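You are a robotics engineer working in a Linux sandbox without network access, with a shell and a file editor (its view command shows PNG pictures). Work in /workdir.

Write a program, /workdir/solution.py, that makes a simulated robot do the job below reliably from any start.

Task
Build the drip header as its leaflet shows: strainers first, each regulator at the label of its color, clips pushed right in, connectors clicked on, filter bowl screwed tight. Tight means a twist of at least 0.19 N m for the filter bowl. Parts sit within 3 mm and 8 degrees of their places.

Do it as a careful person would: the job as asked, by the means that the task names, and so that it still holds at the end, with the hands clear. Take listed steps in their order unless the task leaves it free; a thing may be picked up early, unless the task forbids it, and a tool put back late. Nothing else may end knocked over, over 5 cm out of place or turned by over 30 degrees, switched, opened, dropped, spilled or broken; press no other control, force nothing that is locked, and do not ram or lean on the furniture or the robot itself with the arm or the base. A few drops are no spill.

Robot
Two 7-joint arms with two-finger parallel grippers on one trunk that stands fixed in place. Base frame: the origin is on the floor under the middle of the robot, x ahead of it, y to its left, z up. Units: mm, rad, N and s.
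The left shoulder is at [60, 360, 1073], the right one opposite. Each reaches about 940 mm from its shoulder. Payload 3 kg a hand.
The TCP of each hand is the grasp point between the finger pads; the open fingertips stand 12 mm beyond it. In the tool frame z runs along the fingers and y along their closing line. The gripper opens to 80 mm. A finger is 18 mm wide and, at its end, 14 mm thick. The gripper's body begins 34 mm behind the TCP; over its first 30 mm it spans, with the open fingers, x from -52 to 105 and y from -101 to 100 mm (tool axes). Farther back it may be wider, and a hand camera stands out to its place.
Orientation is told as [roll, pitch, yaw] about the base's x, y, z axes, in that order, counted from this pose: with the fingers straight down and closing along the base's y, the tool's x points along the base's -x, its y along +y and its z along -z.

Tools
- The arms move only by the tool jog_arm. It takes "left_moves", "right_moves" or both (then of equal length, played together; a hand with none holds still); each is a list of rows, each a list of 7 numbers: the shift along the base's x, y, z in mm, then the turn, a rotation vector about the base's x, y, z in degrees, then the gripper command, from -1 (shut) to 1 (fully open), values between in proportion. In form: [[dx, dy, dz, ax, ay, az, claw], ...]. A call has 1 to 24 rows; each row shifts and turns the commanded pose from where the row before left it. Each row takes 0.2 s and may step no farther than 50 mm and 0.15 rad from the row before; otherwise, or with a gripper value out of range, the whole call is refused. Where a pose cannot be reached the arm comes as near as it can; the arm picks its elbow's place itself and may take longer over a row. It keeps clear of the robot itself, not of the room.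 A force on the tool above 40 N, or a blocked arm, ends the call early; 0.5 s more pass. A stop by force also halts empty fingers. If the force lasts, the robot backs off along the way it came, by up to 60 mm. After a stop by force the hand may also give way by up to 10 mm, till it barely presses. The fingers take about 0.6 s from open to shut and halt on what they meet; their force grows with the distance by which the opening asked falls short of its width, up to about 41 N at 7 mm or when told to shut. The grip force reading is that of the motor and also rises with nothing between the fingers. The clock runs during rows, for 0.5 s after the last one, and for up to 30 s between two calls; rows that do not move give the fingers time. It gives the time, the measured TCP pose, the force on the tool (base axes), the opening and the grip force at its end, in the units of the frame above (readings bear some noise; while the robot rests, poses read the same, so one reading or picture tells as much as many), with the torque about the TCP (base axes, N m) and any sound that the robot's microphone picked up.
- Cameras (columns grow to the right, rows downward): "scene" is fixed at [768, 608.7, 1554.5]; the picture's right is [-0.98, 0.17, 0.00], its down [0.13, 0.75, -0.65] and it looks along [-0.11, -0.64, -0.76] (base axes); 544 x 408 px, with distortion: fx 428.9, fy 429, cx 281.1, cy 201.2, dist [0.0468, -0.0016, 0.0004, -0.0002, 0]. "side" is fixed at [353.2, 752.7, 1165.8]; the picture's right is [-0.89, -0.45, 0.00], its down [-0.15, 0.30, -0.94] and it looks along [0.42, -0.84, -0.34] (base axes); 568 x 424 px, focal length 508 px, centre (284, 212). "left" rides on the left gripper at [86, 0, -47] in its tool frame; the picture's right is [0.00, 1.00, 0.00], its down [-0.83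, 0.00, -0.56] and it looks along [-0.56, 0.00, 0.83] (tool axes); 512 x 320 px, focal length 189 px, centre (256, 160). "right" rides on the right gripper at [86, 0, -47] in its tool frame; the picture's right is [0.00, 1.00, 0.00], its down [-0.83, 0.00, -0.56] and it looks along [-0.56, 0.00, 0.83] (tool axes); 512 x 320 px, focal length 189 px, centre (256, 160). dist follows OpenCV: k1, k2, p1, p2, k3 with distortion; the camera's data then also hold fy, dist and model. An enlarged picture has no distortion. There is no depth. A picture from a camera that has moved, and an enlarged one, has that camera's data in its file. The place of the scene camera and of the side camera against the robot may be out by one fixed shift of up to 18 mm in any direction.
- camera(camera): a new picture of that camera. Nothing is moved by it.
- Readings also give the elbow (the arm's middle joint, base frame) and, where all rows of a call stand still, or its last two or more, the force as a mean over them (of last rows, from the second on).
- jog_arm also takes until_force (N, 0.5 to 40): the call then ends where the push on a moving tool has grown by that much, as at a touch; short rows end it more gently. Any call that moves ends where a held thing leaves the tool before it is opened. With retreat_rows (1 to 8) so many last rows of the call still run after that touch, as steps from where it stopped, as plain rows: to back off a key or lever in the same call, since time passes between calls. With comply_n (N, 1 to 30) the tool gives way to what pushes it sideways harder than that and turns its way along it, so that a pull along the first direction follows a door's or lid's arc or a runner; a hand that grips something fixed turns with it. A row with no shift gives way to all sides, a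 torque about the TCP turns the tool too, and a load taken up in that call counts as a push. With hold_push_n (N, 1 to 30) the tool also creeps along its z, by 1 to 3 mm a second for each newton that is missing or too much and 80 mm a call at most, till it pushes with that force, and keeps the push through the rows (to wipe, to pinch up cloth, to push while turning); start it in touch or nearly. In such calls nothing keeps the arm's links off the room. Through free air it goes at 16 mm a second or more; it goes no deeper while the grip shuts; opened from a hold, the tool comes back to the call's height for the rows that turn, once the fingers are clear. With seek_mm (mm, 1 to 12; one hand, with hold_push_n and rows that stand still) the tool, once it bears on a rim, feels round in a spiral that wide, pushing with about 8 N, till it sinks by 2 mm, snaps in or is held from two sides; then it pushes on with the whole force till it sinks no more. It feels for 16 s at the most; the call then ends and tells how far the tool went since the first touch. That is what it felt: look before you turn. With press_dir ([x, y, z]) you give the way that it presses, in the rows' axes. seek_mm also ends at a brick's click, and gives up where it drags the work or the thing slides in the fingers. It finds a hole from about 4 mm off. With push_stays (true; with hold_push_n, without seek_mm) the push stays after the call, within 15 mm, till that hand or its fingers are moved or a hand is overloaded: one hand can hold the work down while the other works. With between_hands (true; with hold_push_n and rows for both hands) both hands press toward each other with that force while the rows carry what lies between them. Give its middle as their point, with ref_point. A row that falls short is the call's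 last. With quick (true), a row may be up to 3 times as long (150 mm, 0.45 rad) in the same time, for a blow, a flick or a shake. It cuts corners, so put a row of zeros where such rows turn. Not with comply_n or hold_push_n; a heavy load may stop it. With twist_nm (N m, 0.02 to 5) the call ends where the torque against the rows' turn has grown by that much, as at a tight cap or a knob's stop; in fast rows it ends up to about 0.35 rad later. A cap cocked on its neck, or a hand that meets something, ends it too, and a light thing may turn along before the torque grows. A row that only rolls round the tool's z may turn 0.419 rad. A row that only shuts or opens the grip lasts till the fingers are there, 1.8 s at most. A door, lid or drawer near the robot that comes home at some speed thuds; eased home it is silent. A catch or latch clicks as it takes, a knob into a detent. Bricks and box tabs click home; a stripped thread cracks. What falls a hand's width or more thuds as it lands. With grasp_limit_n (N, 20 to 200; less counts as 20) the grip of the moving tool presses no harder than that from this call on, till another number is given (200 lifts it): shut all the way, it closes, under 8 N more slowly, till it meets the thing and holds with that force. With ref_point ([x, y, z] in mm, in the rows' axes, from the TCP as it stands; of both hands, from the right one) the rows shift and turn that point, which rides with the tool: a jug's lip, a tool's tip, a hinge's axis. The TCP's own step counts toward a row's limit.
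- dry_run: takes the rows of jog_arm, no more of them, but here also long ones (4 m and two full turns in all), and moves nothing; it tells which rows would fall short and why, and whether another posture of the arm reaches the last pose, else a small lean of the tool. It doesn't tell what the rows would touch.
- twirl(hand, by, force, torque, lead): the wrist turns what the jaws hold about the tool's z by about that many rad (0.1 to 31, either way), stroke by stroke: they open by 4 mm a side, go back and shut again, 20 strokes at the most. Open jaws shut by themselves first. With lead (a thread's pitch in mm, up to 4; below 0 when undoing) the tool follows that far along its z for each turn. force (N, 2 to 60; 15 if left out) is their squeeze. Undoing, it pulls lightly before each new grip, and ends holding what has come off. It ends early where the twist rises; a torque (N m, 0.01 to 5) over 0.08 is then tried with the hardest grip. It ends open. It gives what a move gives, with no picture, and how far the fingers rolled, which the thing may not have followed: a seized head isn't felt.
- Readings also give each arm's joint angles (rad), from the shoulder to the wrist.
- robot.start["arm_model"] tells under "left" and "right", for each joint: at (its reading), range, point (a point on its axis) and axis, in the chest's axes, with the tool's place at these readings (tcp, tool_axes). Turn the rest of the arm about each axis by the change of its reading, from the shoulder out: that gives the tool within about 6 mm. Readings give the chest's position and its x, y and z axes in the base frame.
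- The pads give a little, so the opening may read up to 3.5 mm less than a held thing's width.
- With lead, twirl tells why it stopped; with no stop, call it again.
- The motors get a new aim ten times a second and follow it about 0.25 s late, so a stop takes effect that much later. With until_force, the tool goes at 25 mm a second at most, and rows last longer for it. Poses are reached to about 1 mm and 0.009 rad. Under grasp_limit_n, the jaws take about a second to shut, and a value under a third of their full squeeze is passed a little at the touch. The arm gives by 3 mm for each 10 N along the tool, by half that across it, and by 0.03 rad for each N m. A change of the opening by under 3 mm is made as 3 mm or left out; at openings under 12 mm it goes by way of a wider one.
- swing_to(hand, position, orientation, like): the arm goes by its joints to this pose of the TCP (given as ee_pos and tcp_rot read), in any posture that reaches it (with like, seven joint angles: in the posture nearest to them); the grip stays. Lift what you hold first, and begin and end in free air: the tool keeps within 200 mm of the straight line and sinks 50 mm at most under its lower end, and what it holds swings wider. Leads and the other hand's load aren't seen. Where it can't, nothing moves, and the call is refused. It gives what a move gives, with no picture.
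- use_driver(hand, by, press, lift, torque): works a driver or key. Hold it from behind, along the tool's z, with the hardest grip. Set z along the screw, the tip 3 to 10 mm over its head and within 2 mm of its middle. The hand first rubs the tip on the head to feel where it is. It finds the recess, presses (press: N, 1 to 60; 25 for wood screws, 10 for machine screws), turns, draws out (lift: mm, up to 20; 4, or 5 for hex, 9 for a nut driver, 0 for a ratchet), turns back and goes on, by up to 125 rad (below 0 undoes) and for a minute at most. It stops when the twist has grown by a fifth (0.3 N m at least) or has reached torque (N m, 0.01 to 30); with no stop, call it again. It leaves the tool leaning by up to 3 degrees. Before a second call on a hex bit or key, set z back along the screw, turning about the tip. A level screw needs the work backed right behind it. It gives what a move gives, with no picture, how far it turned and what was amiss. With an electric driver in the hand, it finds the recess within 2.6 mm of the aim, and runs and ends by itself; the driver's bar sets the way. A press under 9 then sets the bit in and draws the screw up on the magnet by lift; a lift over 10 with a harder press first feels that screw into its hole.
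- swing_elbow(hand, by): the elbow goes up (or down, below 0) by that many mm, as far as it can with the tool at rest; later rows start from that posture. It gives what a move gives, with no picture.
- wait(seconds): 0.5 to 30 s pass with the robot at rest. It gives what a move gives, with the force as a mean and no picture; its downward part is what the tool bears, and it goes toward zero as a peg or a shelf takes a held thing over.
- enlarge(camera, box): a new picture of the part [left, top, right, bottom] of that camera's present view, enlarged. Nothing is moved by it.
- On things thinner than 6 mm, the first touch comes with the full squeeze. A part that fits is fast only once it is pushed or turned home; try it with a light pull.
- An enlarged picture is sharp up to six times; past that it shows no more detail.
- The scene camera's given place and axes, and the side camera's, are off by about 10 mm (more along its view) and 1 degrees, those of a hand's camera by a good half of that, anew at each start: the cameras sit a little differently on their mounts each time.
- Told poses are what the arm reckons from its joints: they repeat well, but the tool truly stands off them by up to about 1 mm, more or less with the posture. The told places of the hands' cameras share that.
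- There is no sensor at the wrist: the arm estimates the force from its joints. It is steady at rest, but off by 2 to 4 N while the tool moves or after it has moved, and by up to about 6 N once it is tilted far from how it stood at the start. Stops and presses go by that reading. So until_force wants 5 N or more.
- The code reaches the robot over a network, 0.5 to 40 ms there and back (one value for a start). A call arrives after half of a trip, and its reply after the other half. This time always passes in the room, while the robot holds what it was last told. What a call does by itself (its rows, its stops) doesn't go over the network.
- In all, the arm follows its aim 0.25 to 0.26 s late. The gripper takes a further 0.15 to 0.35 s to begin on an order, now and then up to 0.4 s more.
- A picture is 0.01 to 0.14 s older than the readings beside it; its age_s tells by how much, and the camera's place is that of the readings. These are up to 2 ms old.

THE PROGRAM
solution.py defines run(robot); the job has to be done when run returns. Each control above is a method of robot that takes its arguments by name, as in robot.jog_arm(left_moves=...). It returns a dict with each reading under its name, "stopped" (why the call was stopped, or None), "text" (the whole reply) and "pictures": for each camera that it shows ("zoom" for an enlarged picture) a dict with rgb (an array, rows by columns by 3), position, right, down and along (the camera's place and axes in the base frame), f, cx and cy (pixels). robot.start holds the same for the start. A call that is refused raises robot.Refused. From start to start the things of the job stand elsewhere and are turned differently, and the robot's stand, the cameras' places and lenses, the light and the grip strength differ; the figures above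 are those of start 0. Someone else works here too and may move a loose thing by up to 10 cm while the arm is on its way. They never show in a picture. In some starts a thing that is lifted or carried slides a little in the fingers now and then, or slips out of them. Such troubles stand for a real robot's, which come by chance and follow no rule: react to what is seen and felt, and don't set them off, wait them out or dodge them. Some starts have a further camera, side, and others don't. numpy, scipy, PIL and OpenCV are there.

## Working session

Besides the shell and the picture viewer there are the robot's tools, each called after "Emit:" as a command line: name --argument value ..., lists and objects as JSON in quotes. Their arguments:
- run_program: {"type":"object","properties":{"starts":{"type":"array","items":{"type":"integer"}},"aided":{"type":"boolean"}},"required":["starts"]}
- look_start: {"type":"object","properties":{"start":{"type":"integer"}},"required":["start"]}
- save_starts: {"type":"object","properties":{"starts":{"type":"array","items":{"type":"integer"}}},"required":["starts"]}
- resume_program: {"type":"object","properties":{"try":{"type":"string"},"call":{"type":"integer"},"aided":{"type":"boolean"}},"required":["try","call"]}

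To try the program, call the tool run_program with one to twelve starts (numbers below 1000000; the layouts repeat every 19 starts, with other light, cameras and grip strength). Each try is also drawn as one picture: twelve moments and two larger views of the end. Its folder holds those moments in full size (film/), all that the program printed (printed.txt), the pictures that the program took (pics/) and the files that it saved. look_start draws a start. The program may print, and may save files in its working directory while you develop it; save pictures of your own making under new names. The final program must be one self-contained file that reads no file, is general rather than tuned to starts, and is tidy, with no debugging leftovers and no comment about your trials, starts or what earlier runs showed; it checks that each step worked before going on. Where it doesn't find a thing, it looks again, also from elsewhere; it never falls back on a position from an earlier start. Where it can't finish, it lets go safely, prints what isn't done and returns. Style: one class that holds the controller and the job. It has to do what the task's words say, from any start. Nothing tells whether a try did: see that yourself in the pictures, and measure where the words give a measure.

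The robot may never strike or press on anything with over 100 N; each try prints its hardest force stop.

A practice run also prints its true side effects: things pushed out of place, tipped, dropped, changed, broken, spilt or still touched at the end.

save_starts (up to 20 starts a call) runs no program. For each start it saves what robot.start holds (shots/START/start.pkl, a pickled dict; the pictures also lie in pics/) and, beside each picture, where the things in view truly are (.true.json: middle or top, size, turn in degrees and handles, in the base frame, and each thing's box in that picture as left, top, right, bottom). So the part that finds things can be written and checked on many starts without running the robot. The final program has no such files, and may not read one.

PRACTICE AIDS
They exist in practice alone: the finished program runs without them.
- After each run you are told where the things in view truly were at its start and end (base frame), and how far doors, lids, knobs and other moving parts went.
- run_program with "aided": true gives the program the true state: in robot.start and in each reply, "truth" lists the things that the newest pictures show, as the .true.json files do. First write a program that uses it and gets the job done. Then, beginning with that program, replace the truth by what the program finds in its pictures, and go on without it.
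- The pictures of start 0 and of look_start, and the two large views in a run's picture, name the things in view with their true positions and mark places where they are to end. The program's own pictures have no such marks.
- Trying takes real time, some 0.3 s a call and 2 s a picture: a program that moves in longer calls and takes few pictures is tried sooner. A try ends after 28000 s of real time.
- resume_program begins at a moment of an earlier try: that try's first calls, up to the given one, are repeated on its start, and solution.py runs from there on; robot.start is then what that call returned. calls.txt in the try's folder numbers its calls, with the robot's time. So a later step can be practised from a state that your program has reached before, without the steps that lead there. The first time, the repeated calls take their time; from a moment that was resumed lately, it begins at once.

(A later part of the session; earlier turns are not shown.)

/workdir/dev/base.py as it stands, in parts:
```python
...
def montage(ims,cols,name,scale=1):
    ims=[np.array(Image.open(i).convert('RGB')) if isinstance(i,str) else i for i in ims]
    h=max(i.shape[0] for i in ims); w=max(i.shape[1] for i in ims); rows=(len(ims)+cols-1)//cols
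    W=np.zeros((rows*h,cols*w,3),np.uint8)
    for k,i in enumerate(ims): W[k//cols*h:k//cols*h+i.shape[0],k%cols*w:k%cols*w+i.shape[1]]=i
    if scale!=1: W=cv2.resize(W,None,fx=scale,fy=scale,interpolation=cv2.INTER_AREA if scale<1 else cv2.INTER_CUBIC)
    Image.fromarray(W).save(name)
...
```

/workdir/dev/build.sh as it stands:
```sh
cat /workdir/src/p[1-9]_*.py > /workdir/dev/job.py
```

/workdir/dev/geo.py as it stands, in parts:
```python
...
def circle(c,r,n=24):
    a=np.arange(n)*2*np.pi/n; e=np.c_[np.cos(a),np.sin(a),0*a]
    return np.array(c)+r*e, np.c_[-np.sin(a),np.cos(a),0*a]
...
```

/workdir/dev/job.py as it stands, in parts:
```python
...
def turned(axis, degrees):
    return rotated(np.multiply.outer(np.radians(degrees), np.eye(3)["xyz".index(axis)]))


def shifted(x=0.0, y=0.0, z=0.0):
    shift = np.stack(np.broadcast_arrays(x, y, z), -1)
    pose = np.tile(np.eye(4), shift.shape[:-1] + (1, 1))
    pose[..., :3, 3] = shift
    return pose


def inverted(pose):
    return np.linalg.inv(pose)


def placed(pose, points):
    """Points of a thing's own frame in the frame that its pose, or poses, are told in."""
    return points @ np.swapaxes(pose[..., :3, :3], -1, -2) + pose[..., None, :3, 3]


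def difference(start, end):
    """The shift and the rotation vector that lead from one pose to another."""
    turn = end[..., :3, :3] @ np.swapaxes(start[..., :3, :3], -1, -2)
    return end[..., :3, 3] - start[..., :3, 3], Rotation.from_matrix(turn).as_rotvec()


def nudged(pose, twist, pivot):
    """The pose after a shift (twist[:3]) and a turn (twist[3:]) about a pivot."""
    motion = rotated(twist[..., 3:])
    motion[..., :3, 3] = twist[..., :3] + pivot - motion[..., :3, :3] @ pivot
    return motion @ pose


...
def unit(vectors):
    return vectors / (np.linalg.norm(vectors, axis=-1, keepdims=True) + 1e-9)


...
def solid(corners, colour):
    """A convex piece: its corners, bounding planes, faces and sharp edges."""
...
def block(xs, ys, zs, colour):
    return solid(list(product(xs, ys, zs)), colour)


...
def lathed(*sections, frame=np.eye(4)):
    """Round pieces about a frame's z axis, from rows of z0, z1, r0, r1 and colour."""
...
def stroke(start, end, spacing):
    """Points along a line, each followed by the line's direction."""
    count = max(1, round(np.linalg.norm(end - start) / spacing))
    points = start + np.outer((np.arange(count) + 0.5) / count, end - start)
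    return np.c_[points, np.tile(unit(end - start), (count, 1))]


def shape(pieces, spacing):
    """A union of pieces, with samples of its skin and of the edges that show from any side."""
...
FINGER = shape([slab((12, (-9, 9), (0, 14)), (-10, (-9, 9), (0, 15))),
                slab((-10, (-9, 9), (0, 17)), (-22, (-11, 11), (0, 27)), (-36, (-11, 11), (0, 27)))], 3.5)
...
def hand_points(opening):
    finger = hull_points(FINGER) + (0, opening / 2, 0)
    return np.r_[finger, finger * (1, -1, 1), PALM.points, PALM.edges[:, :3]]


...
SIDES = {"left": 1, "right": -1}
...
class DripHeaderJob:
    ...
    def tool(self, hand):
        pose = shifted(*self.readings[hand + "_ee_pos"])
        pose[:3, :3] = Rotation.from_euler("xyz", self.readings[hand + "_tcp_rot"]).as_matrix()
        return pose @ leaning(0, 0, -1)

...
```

Emit:
run_program --starts '[6]' --aided true

```text
start 6: the program ran to its end; ended at 175 s after 64 calls; force stops 0; side effects: none; picture: runs/015_start6/film.png
truly, at the start (base frame, mm): mesh strainer middle [608.0, 152.0, 769.0], turned -108.0 degrees; green flow regulator middle [871.0, -425.0, 777.0], turned -10.0 degrees; locking clip middle [659.0, 80.0, 749.0], turned -110.0 degrees; mesh strainer middle [675.0, 201.0, 769.0], turned -93.0 degrees; red flow regulator middle [735.0, -263.0, 767.0], turned 144.0 degrees; locking clip middle [645.0, 12.0, 749.0], turned -149.0 degrees; mesh strainer middle [751.0, 182.0, 769.0], turned 159.0 degrees; yellow flow regulator middle [825.0, -340.0, 777.0], turned -47.0 degrees; locking clip middle [682.0, -77.0, 749.0], turned 170.0 degrees; mesh strainer middle [613.0, 246.0, 769.0], turned 148.0 degrees; blue flow regulator middle [769.0, -483.0, 754.0], turned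 -176.0 degrees; locking clip middle [617.0, -147.0, 749.0], turned -93.0 degrees; filter screen middle [930.0, 279.0, 770.0], turned -176.0 degrees; hose connector middle [585.0, -248.0, 753.0], turned 63.0 degrees; hose connector middle [681.0, -286.0, 753.0], turned 22.0 degrees; hose connector middle [640.0, -383.0, 753.0], turned -82.0 degrees
truly, at the end (base frame, mm): mesh strainer middle [608.0, 152.0, 769.0], turned -108.0 degrees; green flow regulator middle [871.0, -425.0, 777.0], turned -10.0 degrees; locking clip middle [659.0, 80.0, 749.0], turned -110.0 degrees; mesh strainer middle [675.0, 201.0, 769.0], turned -93.0 degrees; red flow regulator middle [735.0, -263.0, 767.0], turned 144.0 degrees; locking clip middle [645.0, 12.0, 749.0], turned -149.0 degrees; mesh strainer middle [751.0, 182.0, 769.0], turned 159.0 degrees; yellow flow regulator middle [825.0, -340.0, 777.0], turned -47.0 degrees; locking clip middle [682.0, -77.0, 749.0], turned 170.0 degrees; mesh strainer middle [613.0, 246.0, 769.0], turned 148.0 degrees; blue flow regulator middle [769.0, -483.0, 754.0], turned -176.0 degrees; locking clip middle [617.0, -147.0, 749.0], turned -93.0 degrees; filter screen middle [930.0, 279.0, 770.0], turned -176.0 degrees; hose connector middle [585.0, -248.0, 753.0], turned 63.0 degrees; hose connector middle [681.0, -286.0, 753.0], turned 22.0 degrees; hose connector middle [640.0, -383.0, 753.0], turned -82.0 degrees
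22  1.36 -1.    1.02 -1.18] None 110.0
left [805.59 163.99 911.62] [ 0.09  0.29 -0.58] [ 0.  0. -0.] [ 0.63  1.1  -0.31  0.95 -0.71  1.36 -1.18] [ 0.58  1.09 -0.21  0.94 -0.79  1.39 -1.15] None 111.4
left [ 430.  520. 1060.] [0.6 0.6 0.2] [-0. -0.  0.] [-0.38 -0.59 -0.07  2.77  0.18  0.65 -0.57] [-0.17 -0.61 -0.29  2.77 -0.03  0.64 -0.42] None 115.3
right [ 832.28 -413.65  942.07] [0.58 0.15 0.17] [0.   0.01 0.  ] [ 0.11  1.07 -0.16  0.75 -0.32  1.46 -1.24] [ 0.14  1.06 -0.21  0.79 -0.28  1.44 -1.25] None 118.6
right [707.57  81.33 928.11] [-0.23 -0.07  0.51] [-0.    0.01  0.  ] [ 0.77  1.02 -0.18  0.88 -0.24  1.3   1.76] [ 0.92  1.06 -0.47  0.89  0.02  1.28  1.67] None 123.0
right [ 656.47 -381.49  914.42] [-0.73  0.31  0.42] [-0.  0. -0.] [-0.1   0.3   0.15  2.22  1.54  0.16  1.32] [ 0.19  0.3  -0.16  2.21  1.59  0.23  1.32] None 127.7
right [ 802.43 -141.74  914.42] [0.63 0.46 0.22] [ 0.   -0.01  0.  ] [ 0.75  0.78 -0.56  1.63 -1.    0.27 -1.41] [ 0.75  0.78 -0.55  1.64 -0.99  0.28 -1.42] None 137.9
right [ 839.77 -246.83  927.63] [ 0.57  0.07 -0.47] [ 0.  0. -0.] [-0.3   0.83  0.45  1.72 -0.39 -0.21 -3.25] [-0.29  0.85  0.39  1.66 -0.79 -0.2  -2.86] None 140.4
right [ 636.37 -226.42  945.5 ] [-0.73 -0.02  0.8 ] [0.01 0.   0.  ] [ 0.53  0.66 -0.13  1.51 -0.53  1.65 -0.68] [ 0.57  0.67 -0.18  1.5  -0.51  1.64 -0.69] None 144.9
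right [ 695.19 -213.62  924.44] [-0.51  0.68 -0.26] [ 0. -0. -0.] [-0.13  0.7   0.19  1.52  0.67  1.37 -2.24] [-0.16  0.7   0.24  1.52  0.64  1.36 -2.23] None 148.9
right [ 677.21 -301.59  943.16] [ 0.51 -0.69  1.46] [ 0. -0. -0.] [-0.18  0.41  0.14  1.89  0.68  1.01  1.08] [ 0.14  0.42 -0.21  1.88  0.81  1.09  1.  ] None 155.2
right [ 848.73 -276.23  909.14] [ 0.43  0.37 -0.56] [ 0. -0.  0.] [-0.21  1.18  0.31  0.79  0.61  1.35 -1.86] [-0.2   1.17  0.28  0.79  0.64  1.35 -1.86] None 161.4
right [698.77  30.44 923.62] [-0.23 -0.26  0.12] [-0.  0. -0.] [ 0.17  0.76  0.31  1.5   0.83  0.88 -1.89] [ 0.11  0.77  0.4   1.51  0.76  0.85 -1.86] None 164.0
right [ 724.14 -360.05  933.69] [ 0.14 -0.15 -0.01] [-0. -0. -0.] [ 0.27  0.41 -0.24  2.01 -1.28  0.49 -1.2 ] [ 0.66  0.49 -0.68  2.04 -1.04  0.33 -1.31] None 167.5
right [ 800.23 -185.31  940.68] [-0.07  0.29 -0.02] [-0.   -0.01 -0.  ] [-0.05  0.65  0.34  1.83  0.19 -0.04 -0.48] [ 0.01  0.64  0.3   1.81  0.43 -0.01 -0.68] None 171.7
right [ 430. -520. 1060.] [ 0.3 -0.1 -0.3] [-0.  0.  0.] [-0.38 -0.59 -0.07  2.77  0.18  0.65 -0.57] [-0.39 -0.59 -0.06  2.77  0.19  0.65 -0.57] None 175.0
```

```bash
cd /workdir; head -36 runs/015_start6/printed.txt; cat > /tmp/m.py <<'E'
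import sys; sys.path.insert(0,'/workdir/dev')
from base import *
V=pickle.load(open('runs/015_start6/views.pkl','rb'))
montage([v['rgb'] for v in V],3,'/tmp/a.png')
E
python3 /tmp/m.py
```

```text
left [ 430.  520. 1060.] [0.4 0.4 0.1] [ 0. -0.  0.] [-0.38 -0.59 -0.07  2.77  0.18  0.65 -0.57] [-0.15 -0.61 -0.3   2.77 -0.05  0.64 -0.4 ] None 2.6
right [ 430. -520. 1060.] [ 0.3  0.4 -0.4] [-0.  0. -0.] [-0.38 -0.59 -0.07  2.77  0.18  0.65 -0.57] [-0.13 -0.62 -0.33  2.77 -0.07  0.64 -0.39] None 4.7
{'stopped': None, 'text': 'left hand would fall short: row 2 (row 2: the arm is stretched; short by 130.0 mm and 0.0 rad; no clear posture reaches the last pose from here)', 'left hand would fall short': 'row 2 (row 2: the arm is stretched; short by 130.0 mm and 0.0 rad; no clear posture reaches the last pose from here)', 'truth': [{'name': 'mesh strainer', 'centre': [608.0, 152.0, 769.0], 'size': [20.0, 19.0, 58.0], 'yaw': -108.0, 'tilt': 0, 'foot_top_z': [740.0, 798.0]}, {'name': 'green flow regulator', 'centre': [871.0, -425.0, 777.0], 'size': [30.0, 30.0, 74.0], 'yaw': -10.0, 'tilt': 0, 'foot_top_z': [740.0, 814.0]}, {'name': 'locking clip', 'centre': [659.0, 80.0, 749.0], 'size': [25.0, 57.0, 18.0], 'yaw': -110.0, 'tilt': 0, 'foot_top_z': [740.0, 758.0]}, {'name': 'mesh strainer', 'centre': [675.0, 201.0, 769.0], 'size': [20.0, 19.0, 58.0], 'yaw': -93.0, 'tilt': 0, 'foot_top_z': [740.0, 798.0]}, {'name': 'red flow regulator', 'centre': [735.0, -263.0, 767.0], 'size': [30.0, 30.0, 74.0], 'yaw': 144.0, 'tilt': 67, 'foot_top_z': [734.0, 799.0]}, {'name': 'locking clip', 'centre': [645.0, 12.0, 749.0], 'size': [25.0, 57.0, 18.0], 'yaw': -149.0, 'tilt': 0, 'foot_top_z': [740.0, 758.0]}, {'name': 'mesh strainer', 'centre': [751.0, 182.0, 769.0], 'size': [20.0, 19.0, 58.0], 'yaw':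 159.0, 'tilt': 0, 'foot_top_z': [740.0, 798.0]}, {'name': 'yellow flow regulator', 'centre': [825.0, -340.0, 777.0], 'size': [30.0, 30.0, 74.0], 'yaw': -47.0, 'tilt': 0, 'foot_top_z': [740.0, 814.0]}, {'name': 'locking clip', 'centre': [682.0, -77.0, 749.0], 'size': [25.0, 57.0, 18.0], 'yaw': 170.0, 'tilt': 0, 'foot_top_z': [740.0, 758.0]}, {'name': 'mesh strainer', 'centre': [613.0, 246.0, 769.0], 'size': [20.0, 19.0, 58.0], 'yaw': 148.0, 'tilt': 0, 'foot_top_z': [740.0, 798.0]}, {'name': 'blue flow regulator', 'centre': [769.0, -483.0, 754.0], 'size': [30.0, 30.0, 74.0], 'yaw': -176.0, 'tilt': 92, 'foot_top_z': [733.0, 774.0]}, {'name': 'locking clip', 'centre': [617.0, -147.0, 749.0], 'size': [25.0, 57.0, 18.0], 'yaw': -93.0, 'tilt': 0, 'foot_top_z': [740.0, 758.0]}, {'name': 'filter screen', 'centre': [930.0, 279.0, 770.0], 'size': [30.0, 29.0, 60.0], 'yaw': -176.0, 'tilt': 0, 'foot_top_z': [740.0, 800.0]}, {'name': 'hose connector', 'centre': [585.0, -248.0, 753.0], 'size': [27.0, 26.0, 44.0], 'yaw': 63.0, 'tilt': 90, 'foot_top_z': [740.0, 766.0]}, {'name': 'hose connector', 'centre': [681.0, -286.0, 753.0], 'size': [27.0, 26.0, 44.0], 'yaw': 22.0, 'tilt': 90, 'foot_top_z': [740.0, 766.0]}, {'name': 'hose connector', 'centre': [640.0, -383.0, 753.0], 'size': [27.0, 26.0, 44.0], 'yaw': -82.0, 'tilt': 90, 'foot_top_z': [740.0, 766.0]}], 'pictures': {}}
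{'stopped': None, 'text': 'every row is in reach', 'every row is in reach': '', 'truth': [{'name': 'mesh strainer', 'centre': [608.0, 152.0, 769.0], 'size': [20.0, 19.0, 58.0], 'yaw': -108.0, 'tilt': 0, 'foot_top_z': [740.0, 798.0]}, {'name': 'green flow regulator', 'centre': [871.0, -425.0, 777.0], 'size': [30.0, 30.0, 74.0], 'yaw': -10.0, 'tilt': 0, 'foot_top_z': [740.0, 814.0]}, {'name': 'locking clip', 'centre': [659.0, 80.0, 749.0], 'size': [25.0, 57.0, 18.0], 'yaw': -110.0, 'tilt': 0, 'foot_top_z': [740.0, 758.0]}, {'name': 'mesh strainer', 'centre': [675.0, 201.0, 769.0], 'size': [20.0, 19.0, 58.0], 'yaw': -93.0, 'tilt': 0, 'foot_top_z': [740.0, 798.0]}, {'name': 'red flow regulator', 'centre': [735.0, -263.0, 767.0], 'size': [30.0, 30.0, 74.0], 'yaw': 144.0, 'tilt': 67, 'foot_top_z': [734.0, 799.0]}, {'name': 'locking clip', 'centre': [645.0, 12.0, 749.0], 'size': [25.0, 57.0, 18.0], 'yaw': -149.0, 'tilt': 0, 'foot_top_z': [740.0, 758.0]}, {'name': 'mesh strainer', 'centre': [751.0, 182.0, 769.0], 'size': [20.0, 19.0, 58.0], 'yaw': 159.0, 'tilt': 0, 'foot_top_z': [740.0, 798.0]}, {'name': 'yellow flow regulator', 'centre': [825.0, -340.0, 777.0], 'size': [30.0, 30.0, 74.0], 'yaw': -47.0, 'tilt': 0, 'foot_top_z': [740.0, 814.0]}, {'name': 'locking clip', 'centre': [682.0, -77.0, 749.0], 'size': [25.0, 57.0, 18.0], 'yaw': 170.0, 'tilt': 0, 'foot_top_z': [740.0, 758.0]}, {'name': 'mesh strainer', 'centre': [613.0, 246.0, 769.0], 'size': [20.0, 19.0, 58.0], 'yaw': 148.0, 'tilt': 0, 'foot_top_z': [740.0, 798.0]}, {'name': 'blue flow regulator', 'centre': [769.0, -483.0, 754.0], 'size': [30.0, 30.0, 74.0], 'yaw': -176.0, 'tilt': 92, 'foot_top_z': [733.0, 774.0]}, {'name': 'locking clip', 'centre': [617.0, -147.0, 749.0], 'size': [25.0, 57.0, 18.0], 'yaw': -93.0, 'tilt':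 0, 'foot_top_z': [740.0, 758.0]}, {'name': 'filter screen', 'centre': [930.0, 279.0, 770.0], 'size': [30.0, 29.0, 60.0], 'yaw': -176.0, 'tilt': 0, 'foot_top_z': [740.0, 800.0]}, {'name': 'hose connector', 'centre': [585.0, -248.0, 753.0], 'size': [27.0, 26.0, 44.0], 'yaw': 63.0, 'tilt': 90, 'foot_top_z': [740.0, 766.0]}, {'name': 'hose connector', 'centre': [681.0, -286.0, 753.0], 'size': [27.0, 26.0, 44.0], 'yaw': 22.0, 'tilt': 90, 'foot_top_z': [740.0, 766.0]}, {'name': 'hose connector', 'centre': [640.0, -383.0, 753.0], 'size': [27.0, 26.0, 44.0], 'yaw': -82.0, 'tilt': 90, 'foot_top_z': [740.0, 766.0]}], 'pictures': {}}
left [575. 470. 953.] [ 0.1 -0.7 -0.3] [ 0.   -0.01 -0.  ] [-0.1   0.05  0.04  2.49  1.3   0.03  1.78] [ 0.08  0.05 -0.15  2.49  1.28  0.04  1.81] None 10.1
left [735. 470. 953.] [-0.1 -0.3  0.2] [-0.  0.  0.] [ 0.5   0.5  -0.64  1.98  1.18  0.31  1.98] [ 0.51  0.51 -0.65  1.98  1.18  0.32  2.08] None 12.0
left [735. 290. 953.] [0.1 0.3 0.3] [ 0. -0.  0.] [ 0.25  0.39 -0.16  2.12 -0.11  0.05 -2.92] [-0.14  0.4   0.18  2.07 -0.71  0.11 -2.45] None 22.2
left [735. 100. 953.] [ 0.3  0.3 -0.7] [-0.  0. -0.] [ 0.6   0.5  -0.26  1.9  -0.44  0.22 -2.34] [ 0.24  0.5   0.12  1.85 -0.84  0.32 -2.08] None 24.1
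left [575. 100. 953.] [-0.3  0.3  0.7] [0.   0.   0.01] [ 0.53  0.15 -0.12  2.34 -1.12  0.23 -1.68] [ 0.38  0.15  0.03  2.33 -1.16  0.24 -1.66] None 25.7
left [575. 290. 953.] [ 0.  -0.5  0. ] [-0.  0. -0.] [ 0.02  0.05 -0.06  2.51 -1.31 -0.03 -1.86] [ 0.13  0.05 -0.17  2.51 -1.32 -0.03 -1.85] None 27.6
left [ 430.  520. 1060.] [0.  0.  0.5] [ 0.01  0.   -0.  ] [-0.38 -0.59 -0.07  2.77  0.18  0.65 -0.57] [-0.05 -0.63 -0.42  2.77 -0.15  0.65 -0.32] None 32.9
right [ 575. -470.  953.] [-0.5 -0.4  0.2] [-0.  0. -0.] [-0.1   0.05  0.04  2.49  1.31  0.03  1.78] [ 0.13  0.06 -0.19  2.48  1.34  0.05  1.76] None 38.2
right [ 735. -470.  953.] [-0.2  0.4 -0.6] [ 0.01 -0.    0.  ] [ 0.5   0.51 -0.64  1.98  1.18  0.31  1.98] [ 0.52  0.51 -0.66  1.98  1.19  0.32  2.08] None 40.1
right [ 735. -290.  953.] [0.8 0.2 0. ] [-0.    0.01 -0.  ] [ 0.26  0.39 -0.17  2.12 -0.11  0.05 -2.91] [-0.14  0.4   0.18  2.07 -0.72  0.1  -2.44] None 50.4
right [ 735. -100.  953.] [ 0.   0.3 -0.3] [-0.   -0.01  0.  ] [ 0.6   0.5  -0.26  1.89 -0.44  0.23 -2.34] [ 0.26  0.5   0.09  1.85 -0.8   0.32 -2.1 ] None 52.3
right [ 575. -100.  953.] [-0.2 -0.3 -0.2] [0. 0. 0.] [ 0.53  0.15 -0.12  2.34 -1.12  0.24 -1.68] [ 0.42  0.15 -0.01  2.33 -1.15  0.25 -1.66] None 53.8
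right [ 575. -290.  953.] [-0.2  0.4  0.1] [-0.  0. -0.] [ 0.02  0.05 -0.06  2.51 -1.31 -0.02 -1.86] [ 0.17  0.05 -0.21  2.51 -1.32 -0.03 -1.85] None 55.6
right [ 430. -520. 1060.] [-0.2  0.   0.1] [-0.  0. -0.] [-0.38 -0.59 -0.07  2.77  0.18  0.65 -0.57] [-0.04 -0.64 -0.43  2.77 -0.17  0.65 -0.32] None 60.9
left [759.24  48.38 902.05] [ 0.34  0.18 -0.35] [-0. -0.  0.] [0.09 1.12 0.28 0.89 0.62 1.41 1.17] [0.17 1.11 0.11 0.87 0.76 1.46 1.13] None 64.9
left [751.66 301.22 927.18] [-0.74  0.52 -0.52] [ 0.  0. -0.] [ 0.41  0.95 -0.21  1.09 -0.58  1.61 -0.94] [ 0.41  0.95 -0.21  1.08 -0.58  1.61 -0.94] None 69.4
left [600.68 371.57 901.68] [ 0.88 -0.63  0.38] [ 0.  0. -0.] [ 0.09  0.2  -0.1   2.35 -0.58  0.47  1.46] [ 0.55  0.22 -0.54  2.37 -0.39  0.42  1.33] None 73.8
left [735.37  64.84 921.13] [ 0.17  0.44 -0.57] [0. 0. 0.] [0.28 0.76 0.1  1.33 0.25 1.07 1.4 ] [ 0.42  0.76 -0.09  1.33  0.39  1.1   1.32] None 76.2
left [689.45 214.34 916.09] [-0.65 -0.86  1.09] [ 0.  0. -0.] [ 0.45  0.39 -0.23  2.09 -0.59  0.34 -1.97] [ 0.1   0.39  0.13  2.06 -0.84  0.42 -1.81] None 83.4
left [697.9  389.65 911.36] [0.   0.15 0.86] [0. 0. 0.] [ 0.02  0.39 -0.06  2.05 -0.19  0.49  0.64] [ 0.25  0.41 -0.29  2.05 -0.01  0.47  0.52] None 89.4
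left [649.63 -50.09 929.02] [-0.47  0.71  0.02] [-0. -0. -0.] [ 0.15  0.61  0.47  2.01 -0.03 -0.15 -0.36] [ 0.16  0.61  0.46  2.01 -0.08 -0.14 -0.31] None 92.6
left [649.88 418.16 918.26] [ 0.18 -0.24  0.16] [ 0. -0.  0.] [-0.41  0.48  0.14  1.85  0.66  1.19  0.85] [-0.37  0.48  0.1   1.84  0.68  1.21  0.83] None 97.1
left [710.09 425.02 924.99] [ 0.69  0.02 -1.01] [ 0.  0. -0.] [-0.29  0.4   0.27  2.06  1.42  0.15  1.39] [-0.2   0.39  0.17  2.05  1.47  0.18  1.36] None 99.9
left [848.77 421.92 923.  ] [-0.53  0.52  0.4 ] [-0.01  0.    0.  ] [ 0.18  0.83 -0.25  1.34 -0.53  0.77  1.46] [ 0.39  0.89 -0.54  1.36 -0.22  0.72  1.31] None 104.0
left [796.45 128.06 936.72] [-0.35 -0.94  0.42] [ 0.  0. -0.] [ 0.72  0.84 -0.35  1.37 -0.9   0.97 -1.21] [ 0.63  0.83 -0.22  1.36 -1.    1.02 -1.18] None 110.0
left [805.59 163.99 911.62] [ 0.09  0.29 -0.58] [ 0.  0. -0.] [ 0.63  1.1  -0.31  0.95 -0.71  1.36 -1.18] [ 0.58  1.09 -0.21  0.94 -0.79  1.39 -1.15] None 111.4
left [ 430.  520. 1060.] [0.6 0.6 0.2] [-0. -0.  0.] [-0.38 -0.59 -0.07  2.77  0.18  0.65 -0.57] [-0.17 -0.61 -0.29  2.77 -0.03  0.64 -0.42] None 115.3
right [ 832.28 -413.65  942.07] [0.58 0.15 0.17] [0.   0.01 0.  ] [ 0.11  1.07 -0.16  0.75 -0.32  1.46 -1.24] [ 0.14  1.06 -0.21  0.79 -0.28  1.44 -1.25] None 118.6
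right [707.57  81.33 928.11] [-0.23 -0.07  0.51] [-0.    0.01  0.  ] [ 0.77  1.02 -0.18  0.88 -0.24  1.3   1.76] [ 0.92  1.06 -0.47  0.89  0.02  1.28  1.67] None 123.0
right [ 656.47 -381.49  914.42] [-0.73  0.31  0.42] [-0.  0. -0.] [-0.1   0.3   0.15  2.22  1.54  0.16  1.32] [ 0.19  0.3  -0.16  2.21  1.59  0.23  1.32] None 127.7
right [ 802.43 -141.74  914.42] [0.63 0.46 0.22] [ 0.   -0.01  0.  ] [ 0.75  0.78 -0.56  1.63 -1.    0.27 -1.41] [ 0.75  0.78 -0.55  1.64 -0.99  0.28 -1.42] None 137.9
right [ 839.77 -246.83  927.63] [ 0.57  0.07 -0.47] [ 0.  0. -0.] [-0.3   0.83  0.45  1.72 -0.39 -0.21 -3.25] [-0.29  0.85  0.39  1.66 -0.79 -0.2  -2.86] None 140.4
```

View /tmp/a.png

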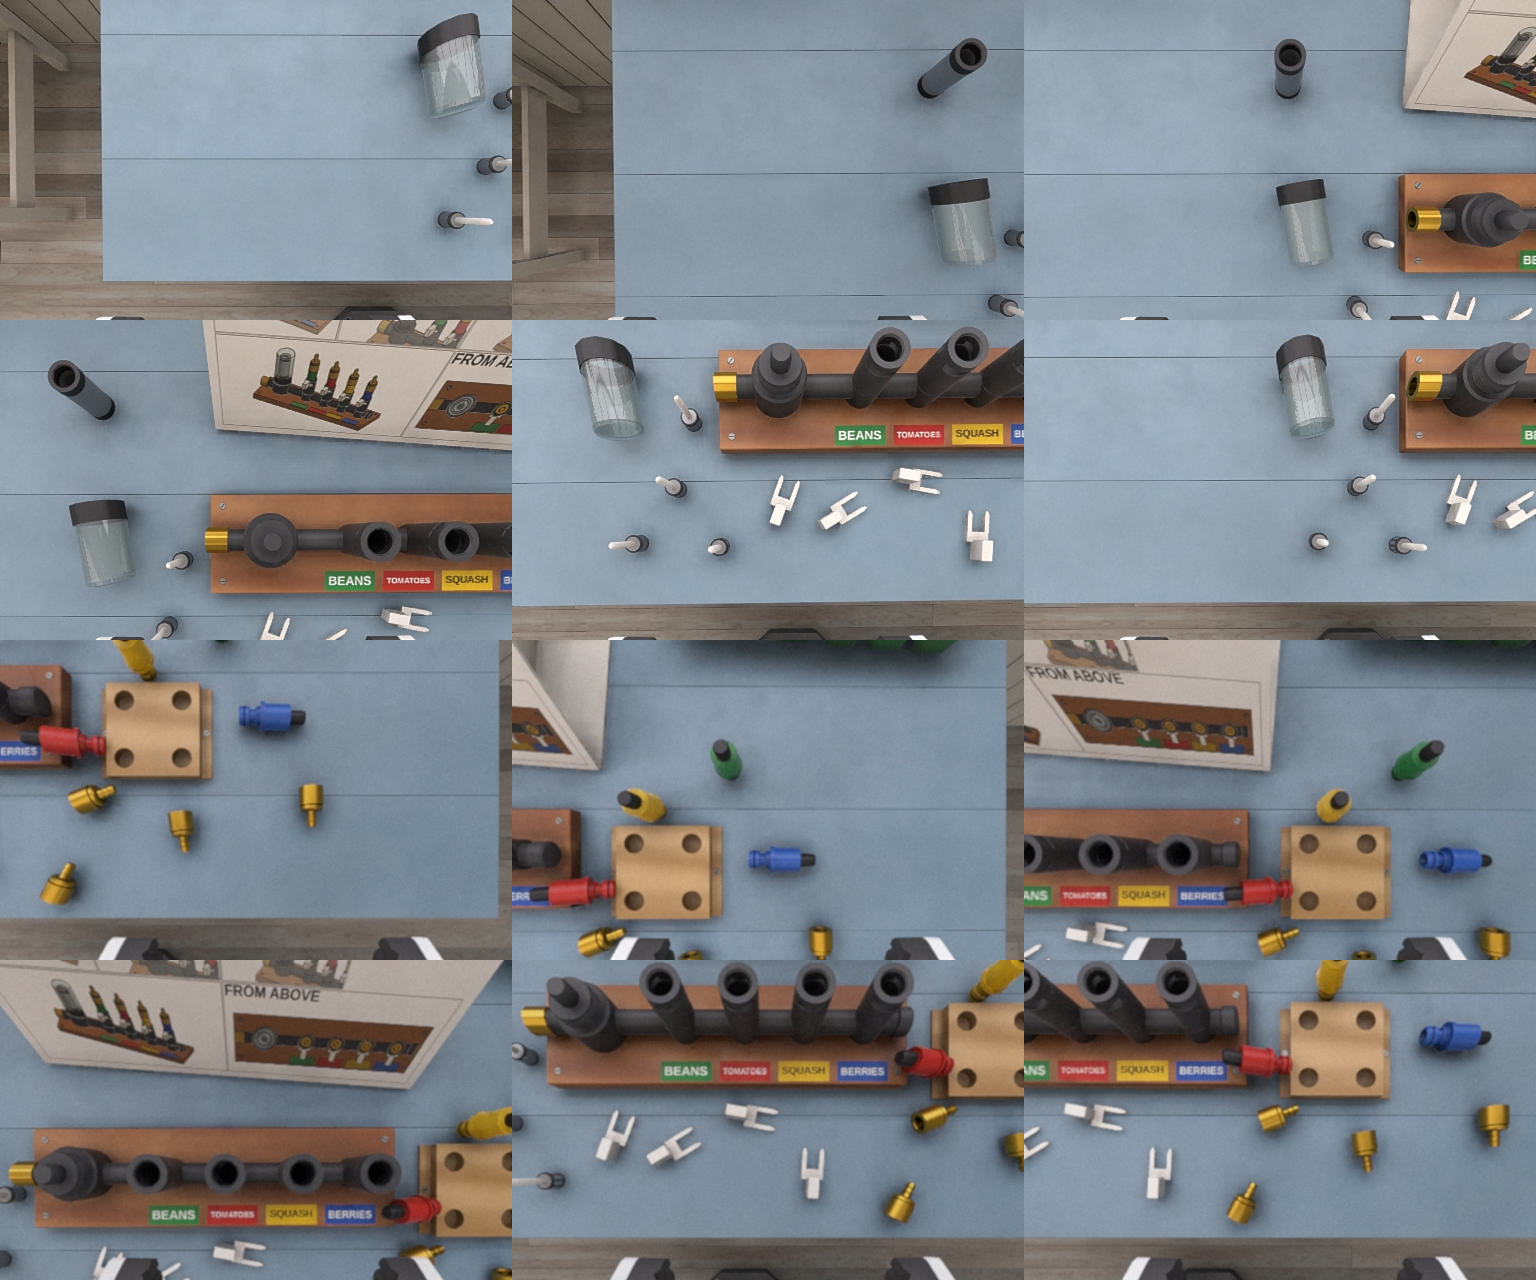

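```bash
cd /workdir/src
cat > p3_things.py <<'E'


# ---------------------------------------------------------------- the things on the bench

SOCKETS = (0.0, -65.0, -130.0, -195.0)
FILTER = 90.0
LABEL_COLOURS = ("green", "red", "yellow", "blue")


def header_shape(labels):
    """The header, about the foot of the first socket's axis; the labels lie toward -x."""
    pieces = [block((-60, 50), (-242, 155), (0, 18), "board"),
              *lathed((-232, -218, 14.5, 14.5, "dark"), (-218, 133, 12.5, 12.5, "dark"),
                      (133, 157, 13.5, 13.5, "brass"), frame=shifted(z=33) @ turned("x", -90)),
              *lathed((18, 52, 27, 27, "dark"), (52, 68.3, 20.5, 19.3, "dark"),
                      (68.3, 83.2, 9.3, 7.5, "dark"), frame=shifted(y=FILTER))]
    for y, label in zip(SOCKETS, labels):
        pieces += [block((-59, -35), (y - 28, y + 28), (18.36, 18.4), label),
                   *lathed((30, 87.2, 17, 17, "dark"), (87.2, 87.24, 11.75, 11.75, "dark"), frame=shifted(y=y))]
    return shape(pieces, 8)


def rack_shape():
    holes = [lathed((17, 17.04, 11, 11, "any"), frame=shifted(x, y))[0] for x in (-32, 32) for y in (-32, 32)]
    return shape([block((-50, 50), (-60, 60), (0, 4), "wood"), block((-50, 50), (-50, 50), (4, 17), "wood"),
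                  *holes], 8)


def regulator_shape(colour):
    return shape(lathed((0, 10, 10, 10, colour), (10, 18, 7, 7, colour), (18, 24, 10, 10, colour),
                        (24, 28, 15, 15, colour), (28, 55.5, 13, 13, colour),
                        (55.5, 70, 7.3, 7.3, "dark"), (70, 74, 7.3, 5.5, "dark")), 4.5)


def clip_shape():
    legs = [solid([(side * x, y, z) for x, y in ((7.5, 4.5), (12.3, 4.5), (7.5, 23.5), (12.3, 23.5),
                                                 (8.9, 28.5), (10.9, 28.5)) for z in (0, 3.5)], "white")
            for side in (-1, 1)]
    return shape([block((-6, 6), (-28.5, -4.5), (0, 18), "white"),
                  block((-12.3, 12.3), (-7.5, 4.5), (0, 3.5), "white"), *legs], 3)


STANDING, LYING, UPENDED = np.eye(4), turned("y", 90), turned("y", 180)
BODIES = {
    "rack": rack_shape(),
    **{colour + " regulator": regulator_shape(colour) for colour in LABEL_COLOURS},
    "connector": shape(lathed((0, 21, 13.2, 13.2, "brass"), (21, 26.5, 12, 12, "brass"),
                              (26.5, 44, 5.3, 5.3, "brass")), 4),
    "bowl": shape(lathed((0, 20, 26, 26, "dark"), (20, 86, 24, 24, "glass")), 7),
    "screen": shape(lathed((0, 8, 14.8, 14.8, "dark"), (8, 52, 14.3, 14.3, "mesh"),
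                           (52, 60, 14.8, 14.8, "dark"), (60, 60.04, 9.7, 9.7, "dark")), 4.5),
    "clip": clip_shape(),
    "strainer": shape(lathed((0, 2, 9.7, 9.7, "dark"), (2, 16, 9.4, 9.4, "mesh"), (16, 18, 9.7, 9.7, "dark"),
                             (18, 54, 3.3, 3.3, "white"), (54, 58, 3.3, 2.3, "white")), 3),
}
E
cat > p4_vision.py <<'E'


# ---------------------------------------------------------------- pictures

TOLD_MOUNT = shifted(86, 0, -47) @ turned("y", -34.14) @ turned("z", 90)

# Brightness, red over green and green over blue (logarithms, against the bench top): means, spreads.
COLOURS = {
    "bench": (-0.05, 0.00, 0.00, 0.20, 0.035, 0.03),
    "glass": (0.00, 0.09, 0.14, 0.20, 0.04, 0.04),
    "white": (0.35, 0.22, 0.19, 0.15, 0.05, 0.05),
    "dark": (-0.95, 0.19, 0.13, 0.40, 0.07, 0.07),
    "mesh": (-0.65, 0.08, 0.03, 0.25, 0.07, 0.06),
    "board": (-0.40, 0.65, 0.50, 0.25, 0.08, 0.08),
    "wood": (-0.08, 0.45, 0.58, 0.20, 0.06, 0.08),
    "brass": (-0.65, 0.45, 1.20, 0.40, 0.10, 0.35),
    "yellow": (-0.35, 0.38, 1.45, 0.25, 0.08, 0.25),
    "red": (-0.65, 1.30, 0.20, 0.30, 0.25, 0.10),
    "green": (-0.90, -0.60, 0.60, 0.35, 0.25, 0.15),
    "blue": (-0.55, -0.30, -0.50, 0.30, 0.15, 0.15),
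}
CHANNELS = [*COLOURS, "label", "any"]


def colour_features(rgb):
    logs = np.log(cv2.GaussianBlur(rgb.astype(np.float32), (0, 0), 0.8) + 12)
    return logs @ np.float32([[1 / 3, 1, 0], [1 / 3, -1, 1], [1 / 3, 0, -1]])


def bench_tint(views):
    """The commonest bluish colour of a camera's pictures of the bench."""
    tints = np.vstack([colour_features(view.rgb)[::4, ::4, 1:].reshape(-1, 2) for view in views])
    counts, *bins = np.histogram2d(*tints.T, bins=40, range=[(-0.6, 0.0), (-0.5, 0.1)])
    peak = np.unravel_index(cv2.GaussianBlur(counts, (0, 0), 1).argmax(), counts.shape)
    rough = np.array([edges[index] for edges, index in zip(bins, peak)])
    return np.median(tints[np.abs(tints - rough).max(1) < 0.06], axis=0)


def colour_evidence(view):
    """For each pixel and channel, from -1 (another colour) to 1 (that colour)."""
    features = colour_features(view.rgb)
    features[..., 1:] -= view.camera.tint
    bench = np.abs(features[..., 1:]).max(2) < 0.04
    features[..., 0] -= np.percentile(features[bench, 0], 60) if bench.mean() > 0.03 else np.log(160)
    fits = [-4 * np.log1p((((features - np.float32(model[:3])) / np.float32(model[3:])) ** 2).sum(2) / 5)
            - np.float32(np.log(model[3:]).sum()) for model in COLOURS.values()]
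    rivals = [fits[0], *(fit - 2 for fit in fits[1:])]
    second, best = np.sort([np.full_like(fits[0], -1), *rivals], axis=0)[-2:]
    evidence = [np.tanh((fit - np.where(rival == best, second, best)) / 2) for fit, rival in zip(fits, rivals)]
    label = np.max([evidence[CHANNELS.index(colour)] for colour in LABEL_COLOURS], axis=0)
    return np.dstack([*evidence, label, np.zeros_like(label)])


def eye(view):
    return view.tool @ view.camera.mount


def project(view, points):
    """Pixel places of points, their depths, and which of them lie in the picture."""
    return on_film(view, placed(inverted(eye(view)), points))


def on_film(view, points):
    depths = np.maximum(points[..., 2], 1)
    pixels = points[..., :2] * (view.f / depths)[..., None] + view.centre
    inside = (pixels.min(-1) > 1) & (pixels[..., 0] < view.rgb.shape[1] - 1) & (pixels[..., 1] < view.rgb.shape[0] - 1)
    return pixels, depths, inside & (depths > 20)


def sampled(image, pixels, inside, *channel):
    """The image's values at pixel places; 0 outside."""
    pixels = (pixels * inside[..., None]).astype(int)
    return image[(pixels[..., 1], pixels[..., 0], *channel)] * inside


def silhouette(view, pieces, pose, margin):
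    """The pixels that the pieces cover, widened by a margin in mm."""
    mask = np.zeros(view.rgb.shape[:2], np.uint8)
    for piece in pieces:
        pixels, depths, _ = project(view, placed(pose, piece.corners))
        if depths.min() > 5:
            fill(mask, pixels, margin * view.f / depths.mean(), 1)
    return mask > 0


def fill(image, corners, margin, value):
    """Paints the hull of the corners, widened by a margin."""
    hull = cv2.convexHull(np.round((corners - 0.5) * 16).astype(np.int32))
    cv2.fillConvexPoly(image, hull, value, shift=4)
    if margin >= 0.75:
        cv2.polylines(image, [hull], True, value, round(2 * margin), shift=4)


def explain(view, body, pose):
    """Takes a known thing's pixels out of the evidence for others."""
    for colour in {piece.colour for piece in body.pieces}:
        mask = silhouette(view, [piece for piece in body.pieces if piece.colour == colour], pose, 2)
        view.evidence[mask & (view.evidence[..., CHANNELS.index(colour)] > -0.6), 1:] = -0.25


def support(body, poses, views):
    """For each pose: the seen area of a thing, and that area counted by how its colours match."""
    channels = np.array([CHANNELS.index(colour) for colour in body.colours])
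    seen, matched = np.zeros(len(poses)), np.zeros(len(poses))
    for view in views:
        local = (inverted(eye(view)) @ poses).astype(np.float32)
        points = placed(local, body.points.astype(np.float32))
        pixels, _, inside = on_film(view, points)
        sights = unit(np.einsum("nij,ni->nj", local[:, :3, :3], -local[:, :3, 3]) - body.points.mean(0))
        facing = np.maximum(sights @ body.normals.T, 0) * inside * body.spacing ** 2
        seen += facing.sum(1)
        matched += (facing * sampled(view.evidence, pixels, inside, channels)).sum(1)
    return seen, matched


def middle(body, pose):
    return placed(pose, (body.corners.min(0) + body.corners.max(0))[None] / 2)[..., 0, :]


def climb(body, poses, views, spread, rounds):
    """Random search from the poses for the best colour match; spread's rows are the free twists."""
    rng = np.random.default_rng(0)
    for step in range(rounds + 1):
        best = poses[np.argsort(-support(body, poses, views)[1])[:5]]
        twists = rng.normal(size=(70, len(spread))) @ spread * 0.7 ** step
        poses = np.r_[best, nudged(np.repeat(best, 14, 0), twists, middle(body, best[0]))]
    return best[0]


def hidden(points, viewpoint, body, pose):
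    """Which of the points a body hides from a viewpoint."""
    local = placed(inverted(pose), np.r_[points, [viewpoint]])
    heights = body.planes[..., :3] @ local.T + body.planes[..., 3:] + 0.3
    starts, rises = heights[..., :-1], heights[..., -1:] - heights[..., :-1]
    crossing = -starts / np.where(np.abs(rises) < 1e-9, 1e-9, rises)
    enter = np.where(rises <= -1e-9, crossing, 0).max(1, initial=0)
    leave = np.where(rises > -1e-9, crossing, 1).min(1, initial=1)
    return (enter < leave).any(0)


def outline(body, pose, view, others):
    """The points of a thing's edges that a view shows, and their directions, in its own frame."""
    viewpoint, edges = eye(view)[:3, 3], [body.edges]
    for frame, z0, z1, r0, r1 in (piece.barrel for piece in body.pieces if piece.barrel):
        x, y, _ = placed(inverted(pose @ frame), viewpoint[None])[0]
        if z1 - z0 > 3 and np.hypot(x, y) > 1.5 * r0:
            for angle in np.arctan2(y, x) + np.array([-1, 1]) * np.arccos(r0 / np.hypot(x, y)):
                ends = np.c_[np.outer([r0, r1], [np.cos(angle), np.sin(angle)]), [z0, z1]]
                edges.append(stroke(*placed(frame, ends), 0.4 * body.spacing))
    edges = np.vstack(edges)
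    edges = edges[project(view, placed(pose, edges[:, :3]))[2]]
    for other, other_pose in [(body, pose), *others, *view.own_hand]:
        edges = edges[~hidden(placed(pose, edges[:, :3]), viewpoint, other, other_pose)]
    return edges[:, :3], edges[:, 3:]


def edge_planes(view, points, directions, reach):
    """Seeks an edge within reach of each point: the planes through the camera and it, and its contrast."""
    pixels, depths, _ = project(view, points)
    along = unit(project(view, points + 0.1 * directions)[0] - pixels)
    across = along[:, ::-1] * (-1, 1)
    span = max(2.5, reach * view.f / np.median(depths))
    offsets = np.arange(-round(2 * span) - 2, round(2 * span) + 3) / 2
    profile = 0
    for slide in (-1.5, 0, 1.5):
        probes = (pixels + slide * along)[:, None] + offsets[:, None] * across[:, None] - 0.5
        profile += cv2.remap(view.smooth, probes.astype(np.float32), None, cv2.INTER_LINEAR,
                             borderMode=cv2.BORDER_REPLICATE)
    slopes, offsets = np.linalg.norm(profile[:, 4:] - profile[:, :-4], axis=2) / 6, offsets[2:-2]
    peaks = (slopes[:, 1:-1] >= slopes[:, :-2]) & (slopes[:, 1:-1] > slopes[:, 2:])
    strengths = peaks * np.sqrt(slopes[:, 1:-1]) * np.exp(-(offsets[1:-1] / span) ** 2)
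    best, each = strengths.argmax(1) + 1, np.arange(len(points))
    before, at, after = (slopes[each, best + step] for step in (-1, 0, 1))
    found = offsets[best] + np.clip((before - after) / (before - 2 * at + after - 1e-6), -1, 1) / 4
    rays = np.c_[(pixels + found[:, None] * across - view.centre) / view.f, np.ones(len(points))]
    normals = unit(np.cross(rays, np.c_[along, np.zeros(len(points))]))
    return normals @ eye(view)[:3, :3].T, at * peaks.any(1)


def fit_edges(body, pose, views, spread, reaches, others=(), camera=None):
    """Moves a pose, within the twists of spread, till the thing's edges lie on those in the views.

    Given a camera, its mount is fitted too. Also returns the share of the edges that were found.
    """
    amounts, share = np.zeros(len(spread) + 6), 0.0
    mount_spread = np.diag([8, 8, 8, 0.02, 0.02, 0.02]) * (camera is not None)
    for reach in reaches:
        sightings, sought = [], 0
        for view in views:
            points, directions = outline(body, pose, view, others)
            if len(points):
                normals, contrast = edge_planes(view, placed(pose, points), directions @ pose[:3, :3].T, reach)
                sharp, sought = contrast > 2.5, sought + len(points)
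                sightings.append((view, points[sharp], normals[sharp] @ eye(view)[:3, :3], contrast[sharp]))
        if not sightings:
            return pose, 0.0
        for _ in range(3):
            pivot, slopes, misses, weights = middle(body, pose), [], [], []
            for view, points, normals, contrast in sightings:
                world, turned_normals = placed(pose, points), normals @ eye(view)[:3, :3].T
                local = placed(inverted(eye(view)), world)
                slopes.append(np.c_[np.c_[turned_normals, np.cross(world - pivot, turned_normals)] @ spread.T,
                                    -np.c_[normals, np.cross(local, normals)] @ mount_spread])
                misses.append((normals * local).sum(1))
                weights.append(np.minimum(contrast / 12, 1))
            slopes, misses, weights = np.vstack(slopes), np.hstack(misses), np.hstack(weights)
            weights = weights / (1 + (3 * misses / reach) ** 2) / (0.5 * reach) ** 2
            change = -np.linalg.solve(slopes.T @ (weights[:, None] * slopes) + np.eye(len(amounts)),
                                      slopes.T @ (weights * misses) + amounts)
            amounts += change
            pose = nudged(pose, change[:-6] @ spread, pivot)
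            if camera:
                camera.mount = camera.mount @ nudged(np.eye(4), change[-6:] @ mount_spread, np.zeros(3))
        share = (np.abs(misses) < 0.7).sum() / sought
    return pose, share


def freedom(slide, spin, rise=0.0, tip=0.0):
    """Twists of a thing on the bench: mm along it, degrees about the vertical, mm up, degrees over."""
    return np.diag([slide, slide, rise, *np.radians([tip, tip, spin])])
E
sh /workdir/dev/build.sh
cat > /workdir/dev/off.py <<'E'
import sys,time,pickle,json; sys.path.insert(0,'/workdir/dev')
from job import *
import job
from base import montage
np.set_printoptions(precision=2,suppress=True,linewidth=170)
def load(path):
    cams={h:Record(mount=TOLD_MOUNT.copy(),tint=None) for h in SIDES}
    V=[Record(**v) for v in pickle.load(open(path,'rb'))]
    for v in V:
        v.camera=cams[v.hand]; v.smooth=cv2.GaussianBlur(v.rgb.astype(np.float32),(0,0),.7)
        v.own_hand=[(FINGER,v.tool@turned('z',a)@shifted(y=40)) for a in(0,180)]
    for h in cams: cams[h].tint=bench_tint([v for v in V if v.hand==h][:6])
    for v in V: v.evidence=colour_evidence(v)
    return V,cams
PAL=np.array([(110,150,190),(0,255,255),(255,255,255),(0,0,0),(90,90,120),(150,80,40),(240,190,130),(130,110,0),(255,255,0),(255,0,0),(0,200,0),(0,0,255)],np.uint8)
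def classes(v):
    e=v.evidence[...,:12]; im=PAL[e.argmax(2)]; im[e.max(2)<=0]=(255,0,255); return im
def draw(v,things,k=2):
    im=cv2.resize(v.rgb,None,fx=k,fy=k,interpolation=cv2.INTER_CUBIC)
    for b,P in things:
        p,_=outline(b,P,v,[]); 
        if len(p):
            for u in project(v,placed(P,p))[0]: cv2.circle(im,tuple(np.round((u*k-.5)*8).astype(int).tolist()),7,(255,0,255),-1,cv2.LINE_AA,3)
    return im
E
cat > /tmp/t2.py <<'E'
from off import *
t=time.time(); V,cams=load('/workdir/runs/015_start6/views.pkl'); print(time.time()-t,[c.tint for c in cams.values()])
montage([classes(v) for v in V],3,'/tmp/a.png')
H=header_shape(['label']*4); print(len(H.points),len(H.edges),{k:(len(b.points),len(b.edges)) for k,b in BODIES.items()},len(hand_points(80)))
t=time.time()
x,y,a=np.meshgrid(np.arange(650,1000,30),np.arange(-250,400,40),np.arange(0,360,20))
P=climb(H,shifted(x.ravel(),y.ravel(),740)@turned('z',a.ravel()),[V[3],V[4],V[9],V[10]],freedom(20,8),8); print(P,time.time()-t)
for h in cams:
    t=time.time(); vs=[v for v in V if v.hand==h]
    Q,s=fit_edges(H,P,vs,freedom(10,2,10,.1),[8,8,6,6,4,4,3,2,1.5,1,1],camera=cams[h]); print(Q[:3,3],s,difference(TOLD_MOUNT,cams[h].mount),time.time()-t)
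montage([draw(V[i],[(H,Q)]) for i in(8,9,10,11)],2,'/tmp/b.png',.8)
E
cd /workdir/dev; PYTHONPATH=/workdir/dev python3 /tmp/t2.py
```

```text
Traceback (most recent call last):
  File "/tmp/t2.py", line 1, in <module>
    from off import *
  File "/workdir/dev/off.py", line 2, in <module>
    from job import *
  File "/workdir/dev/job.py", line 9, in <module>
    import cv2
ModuleNotFoundError: No module named 'cv2'
```

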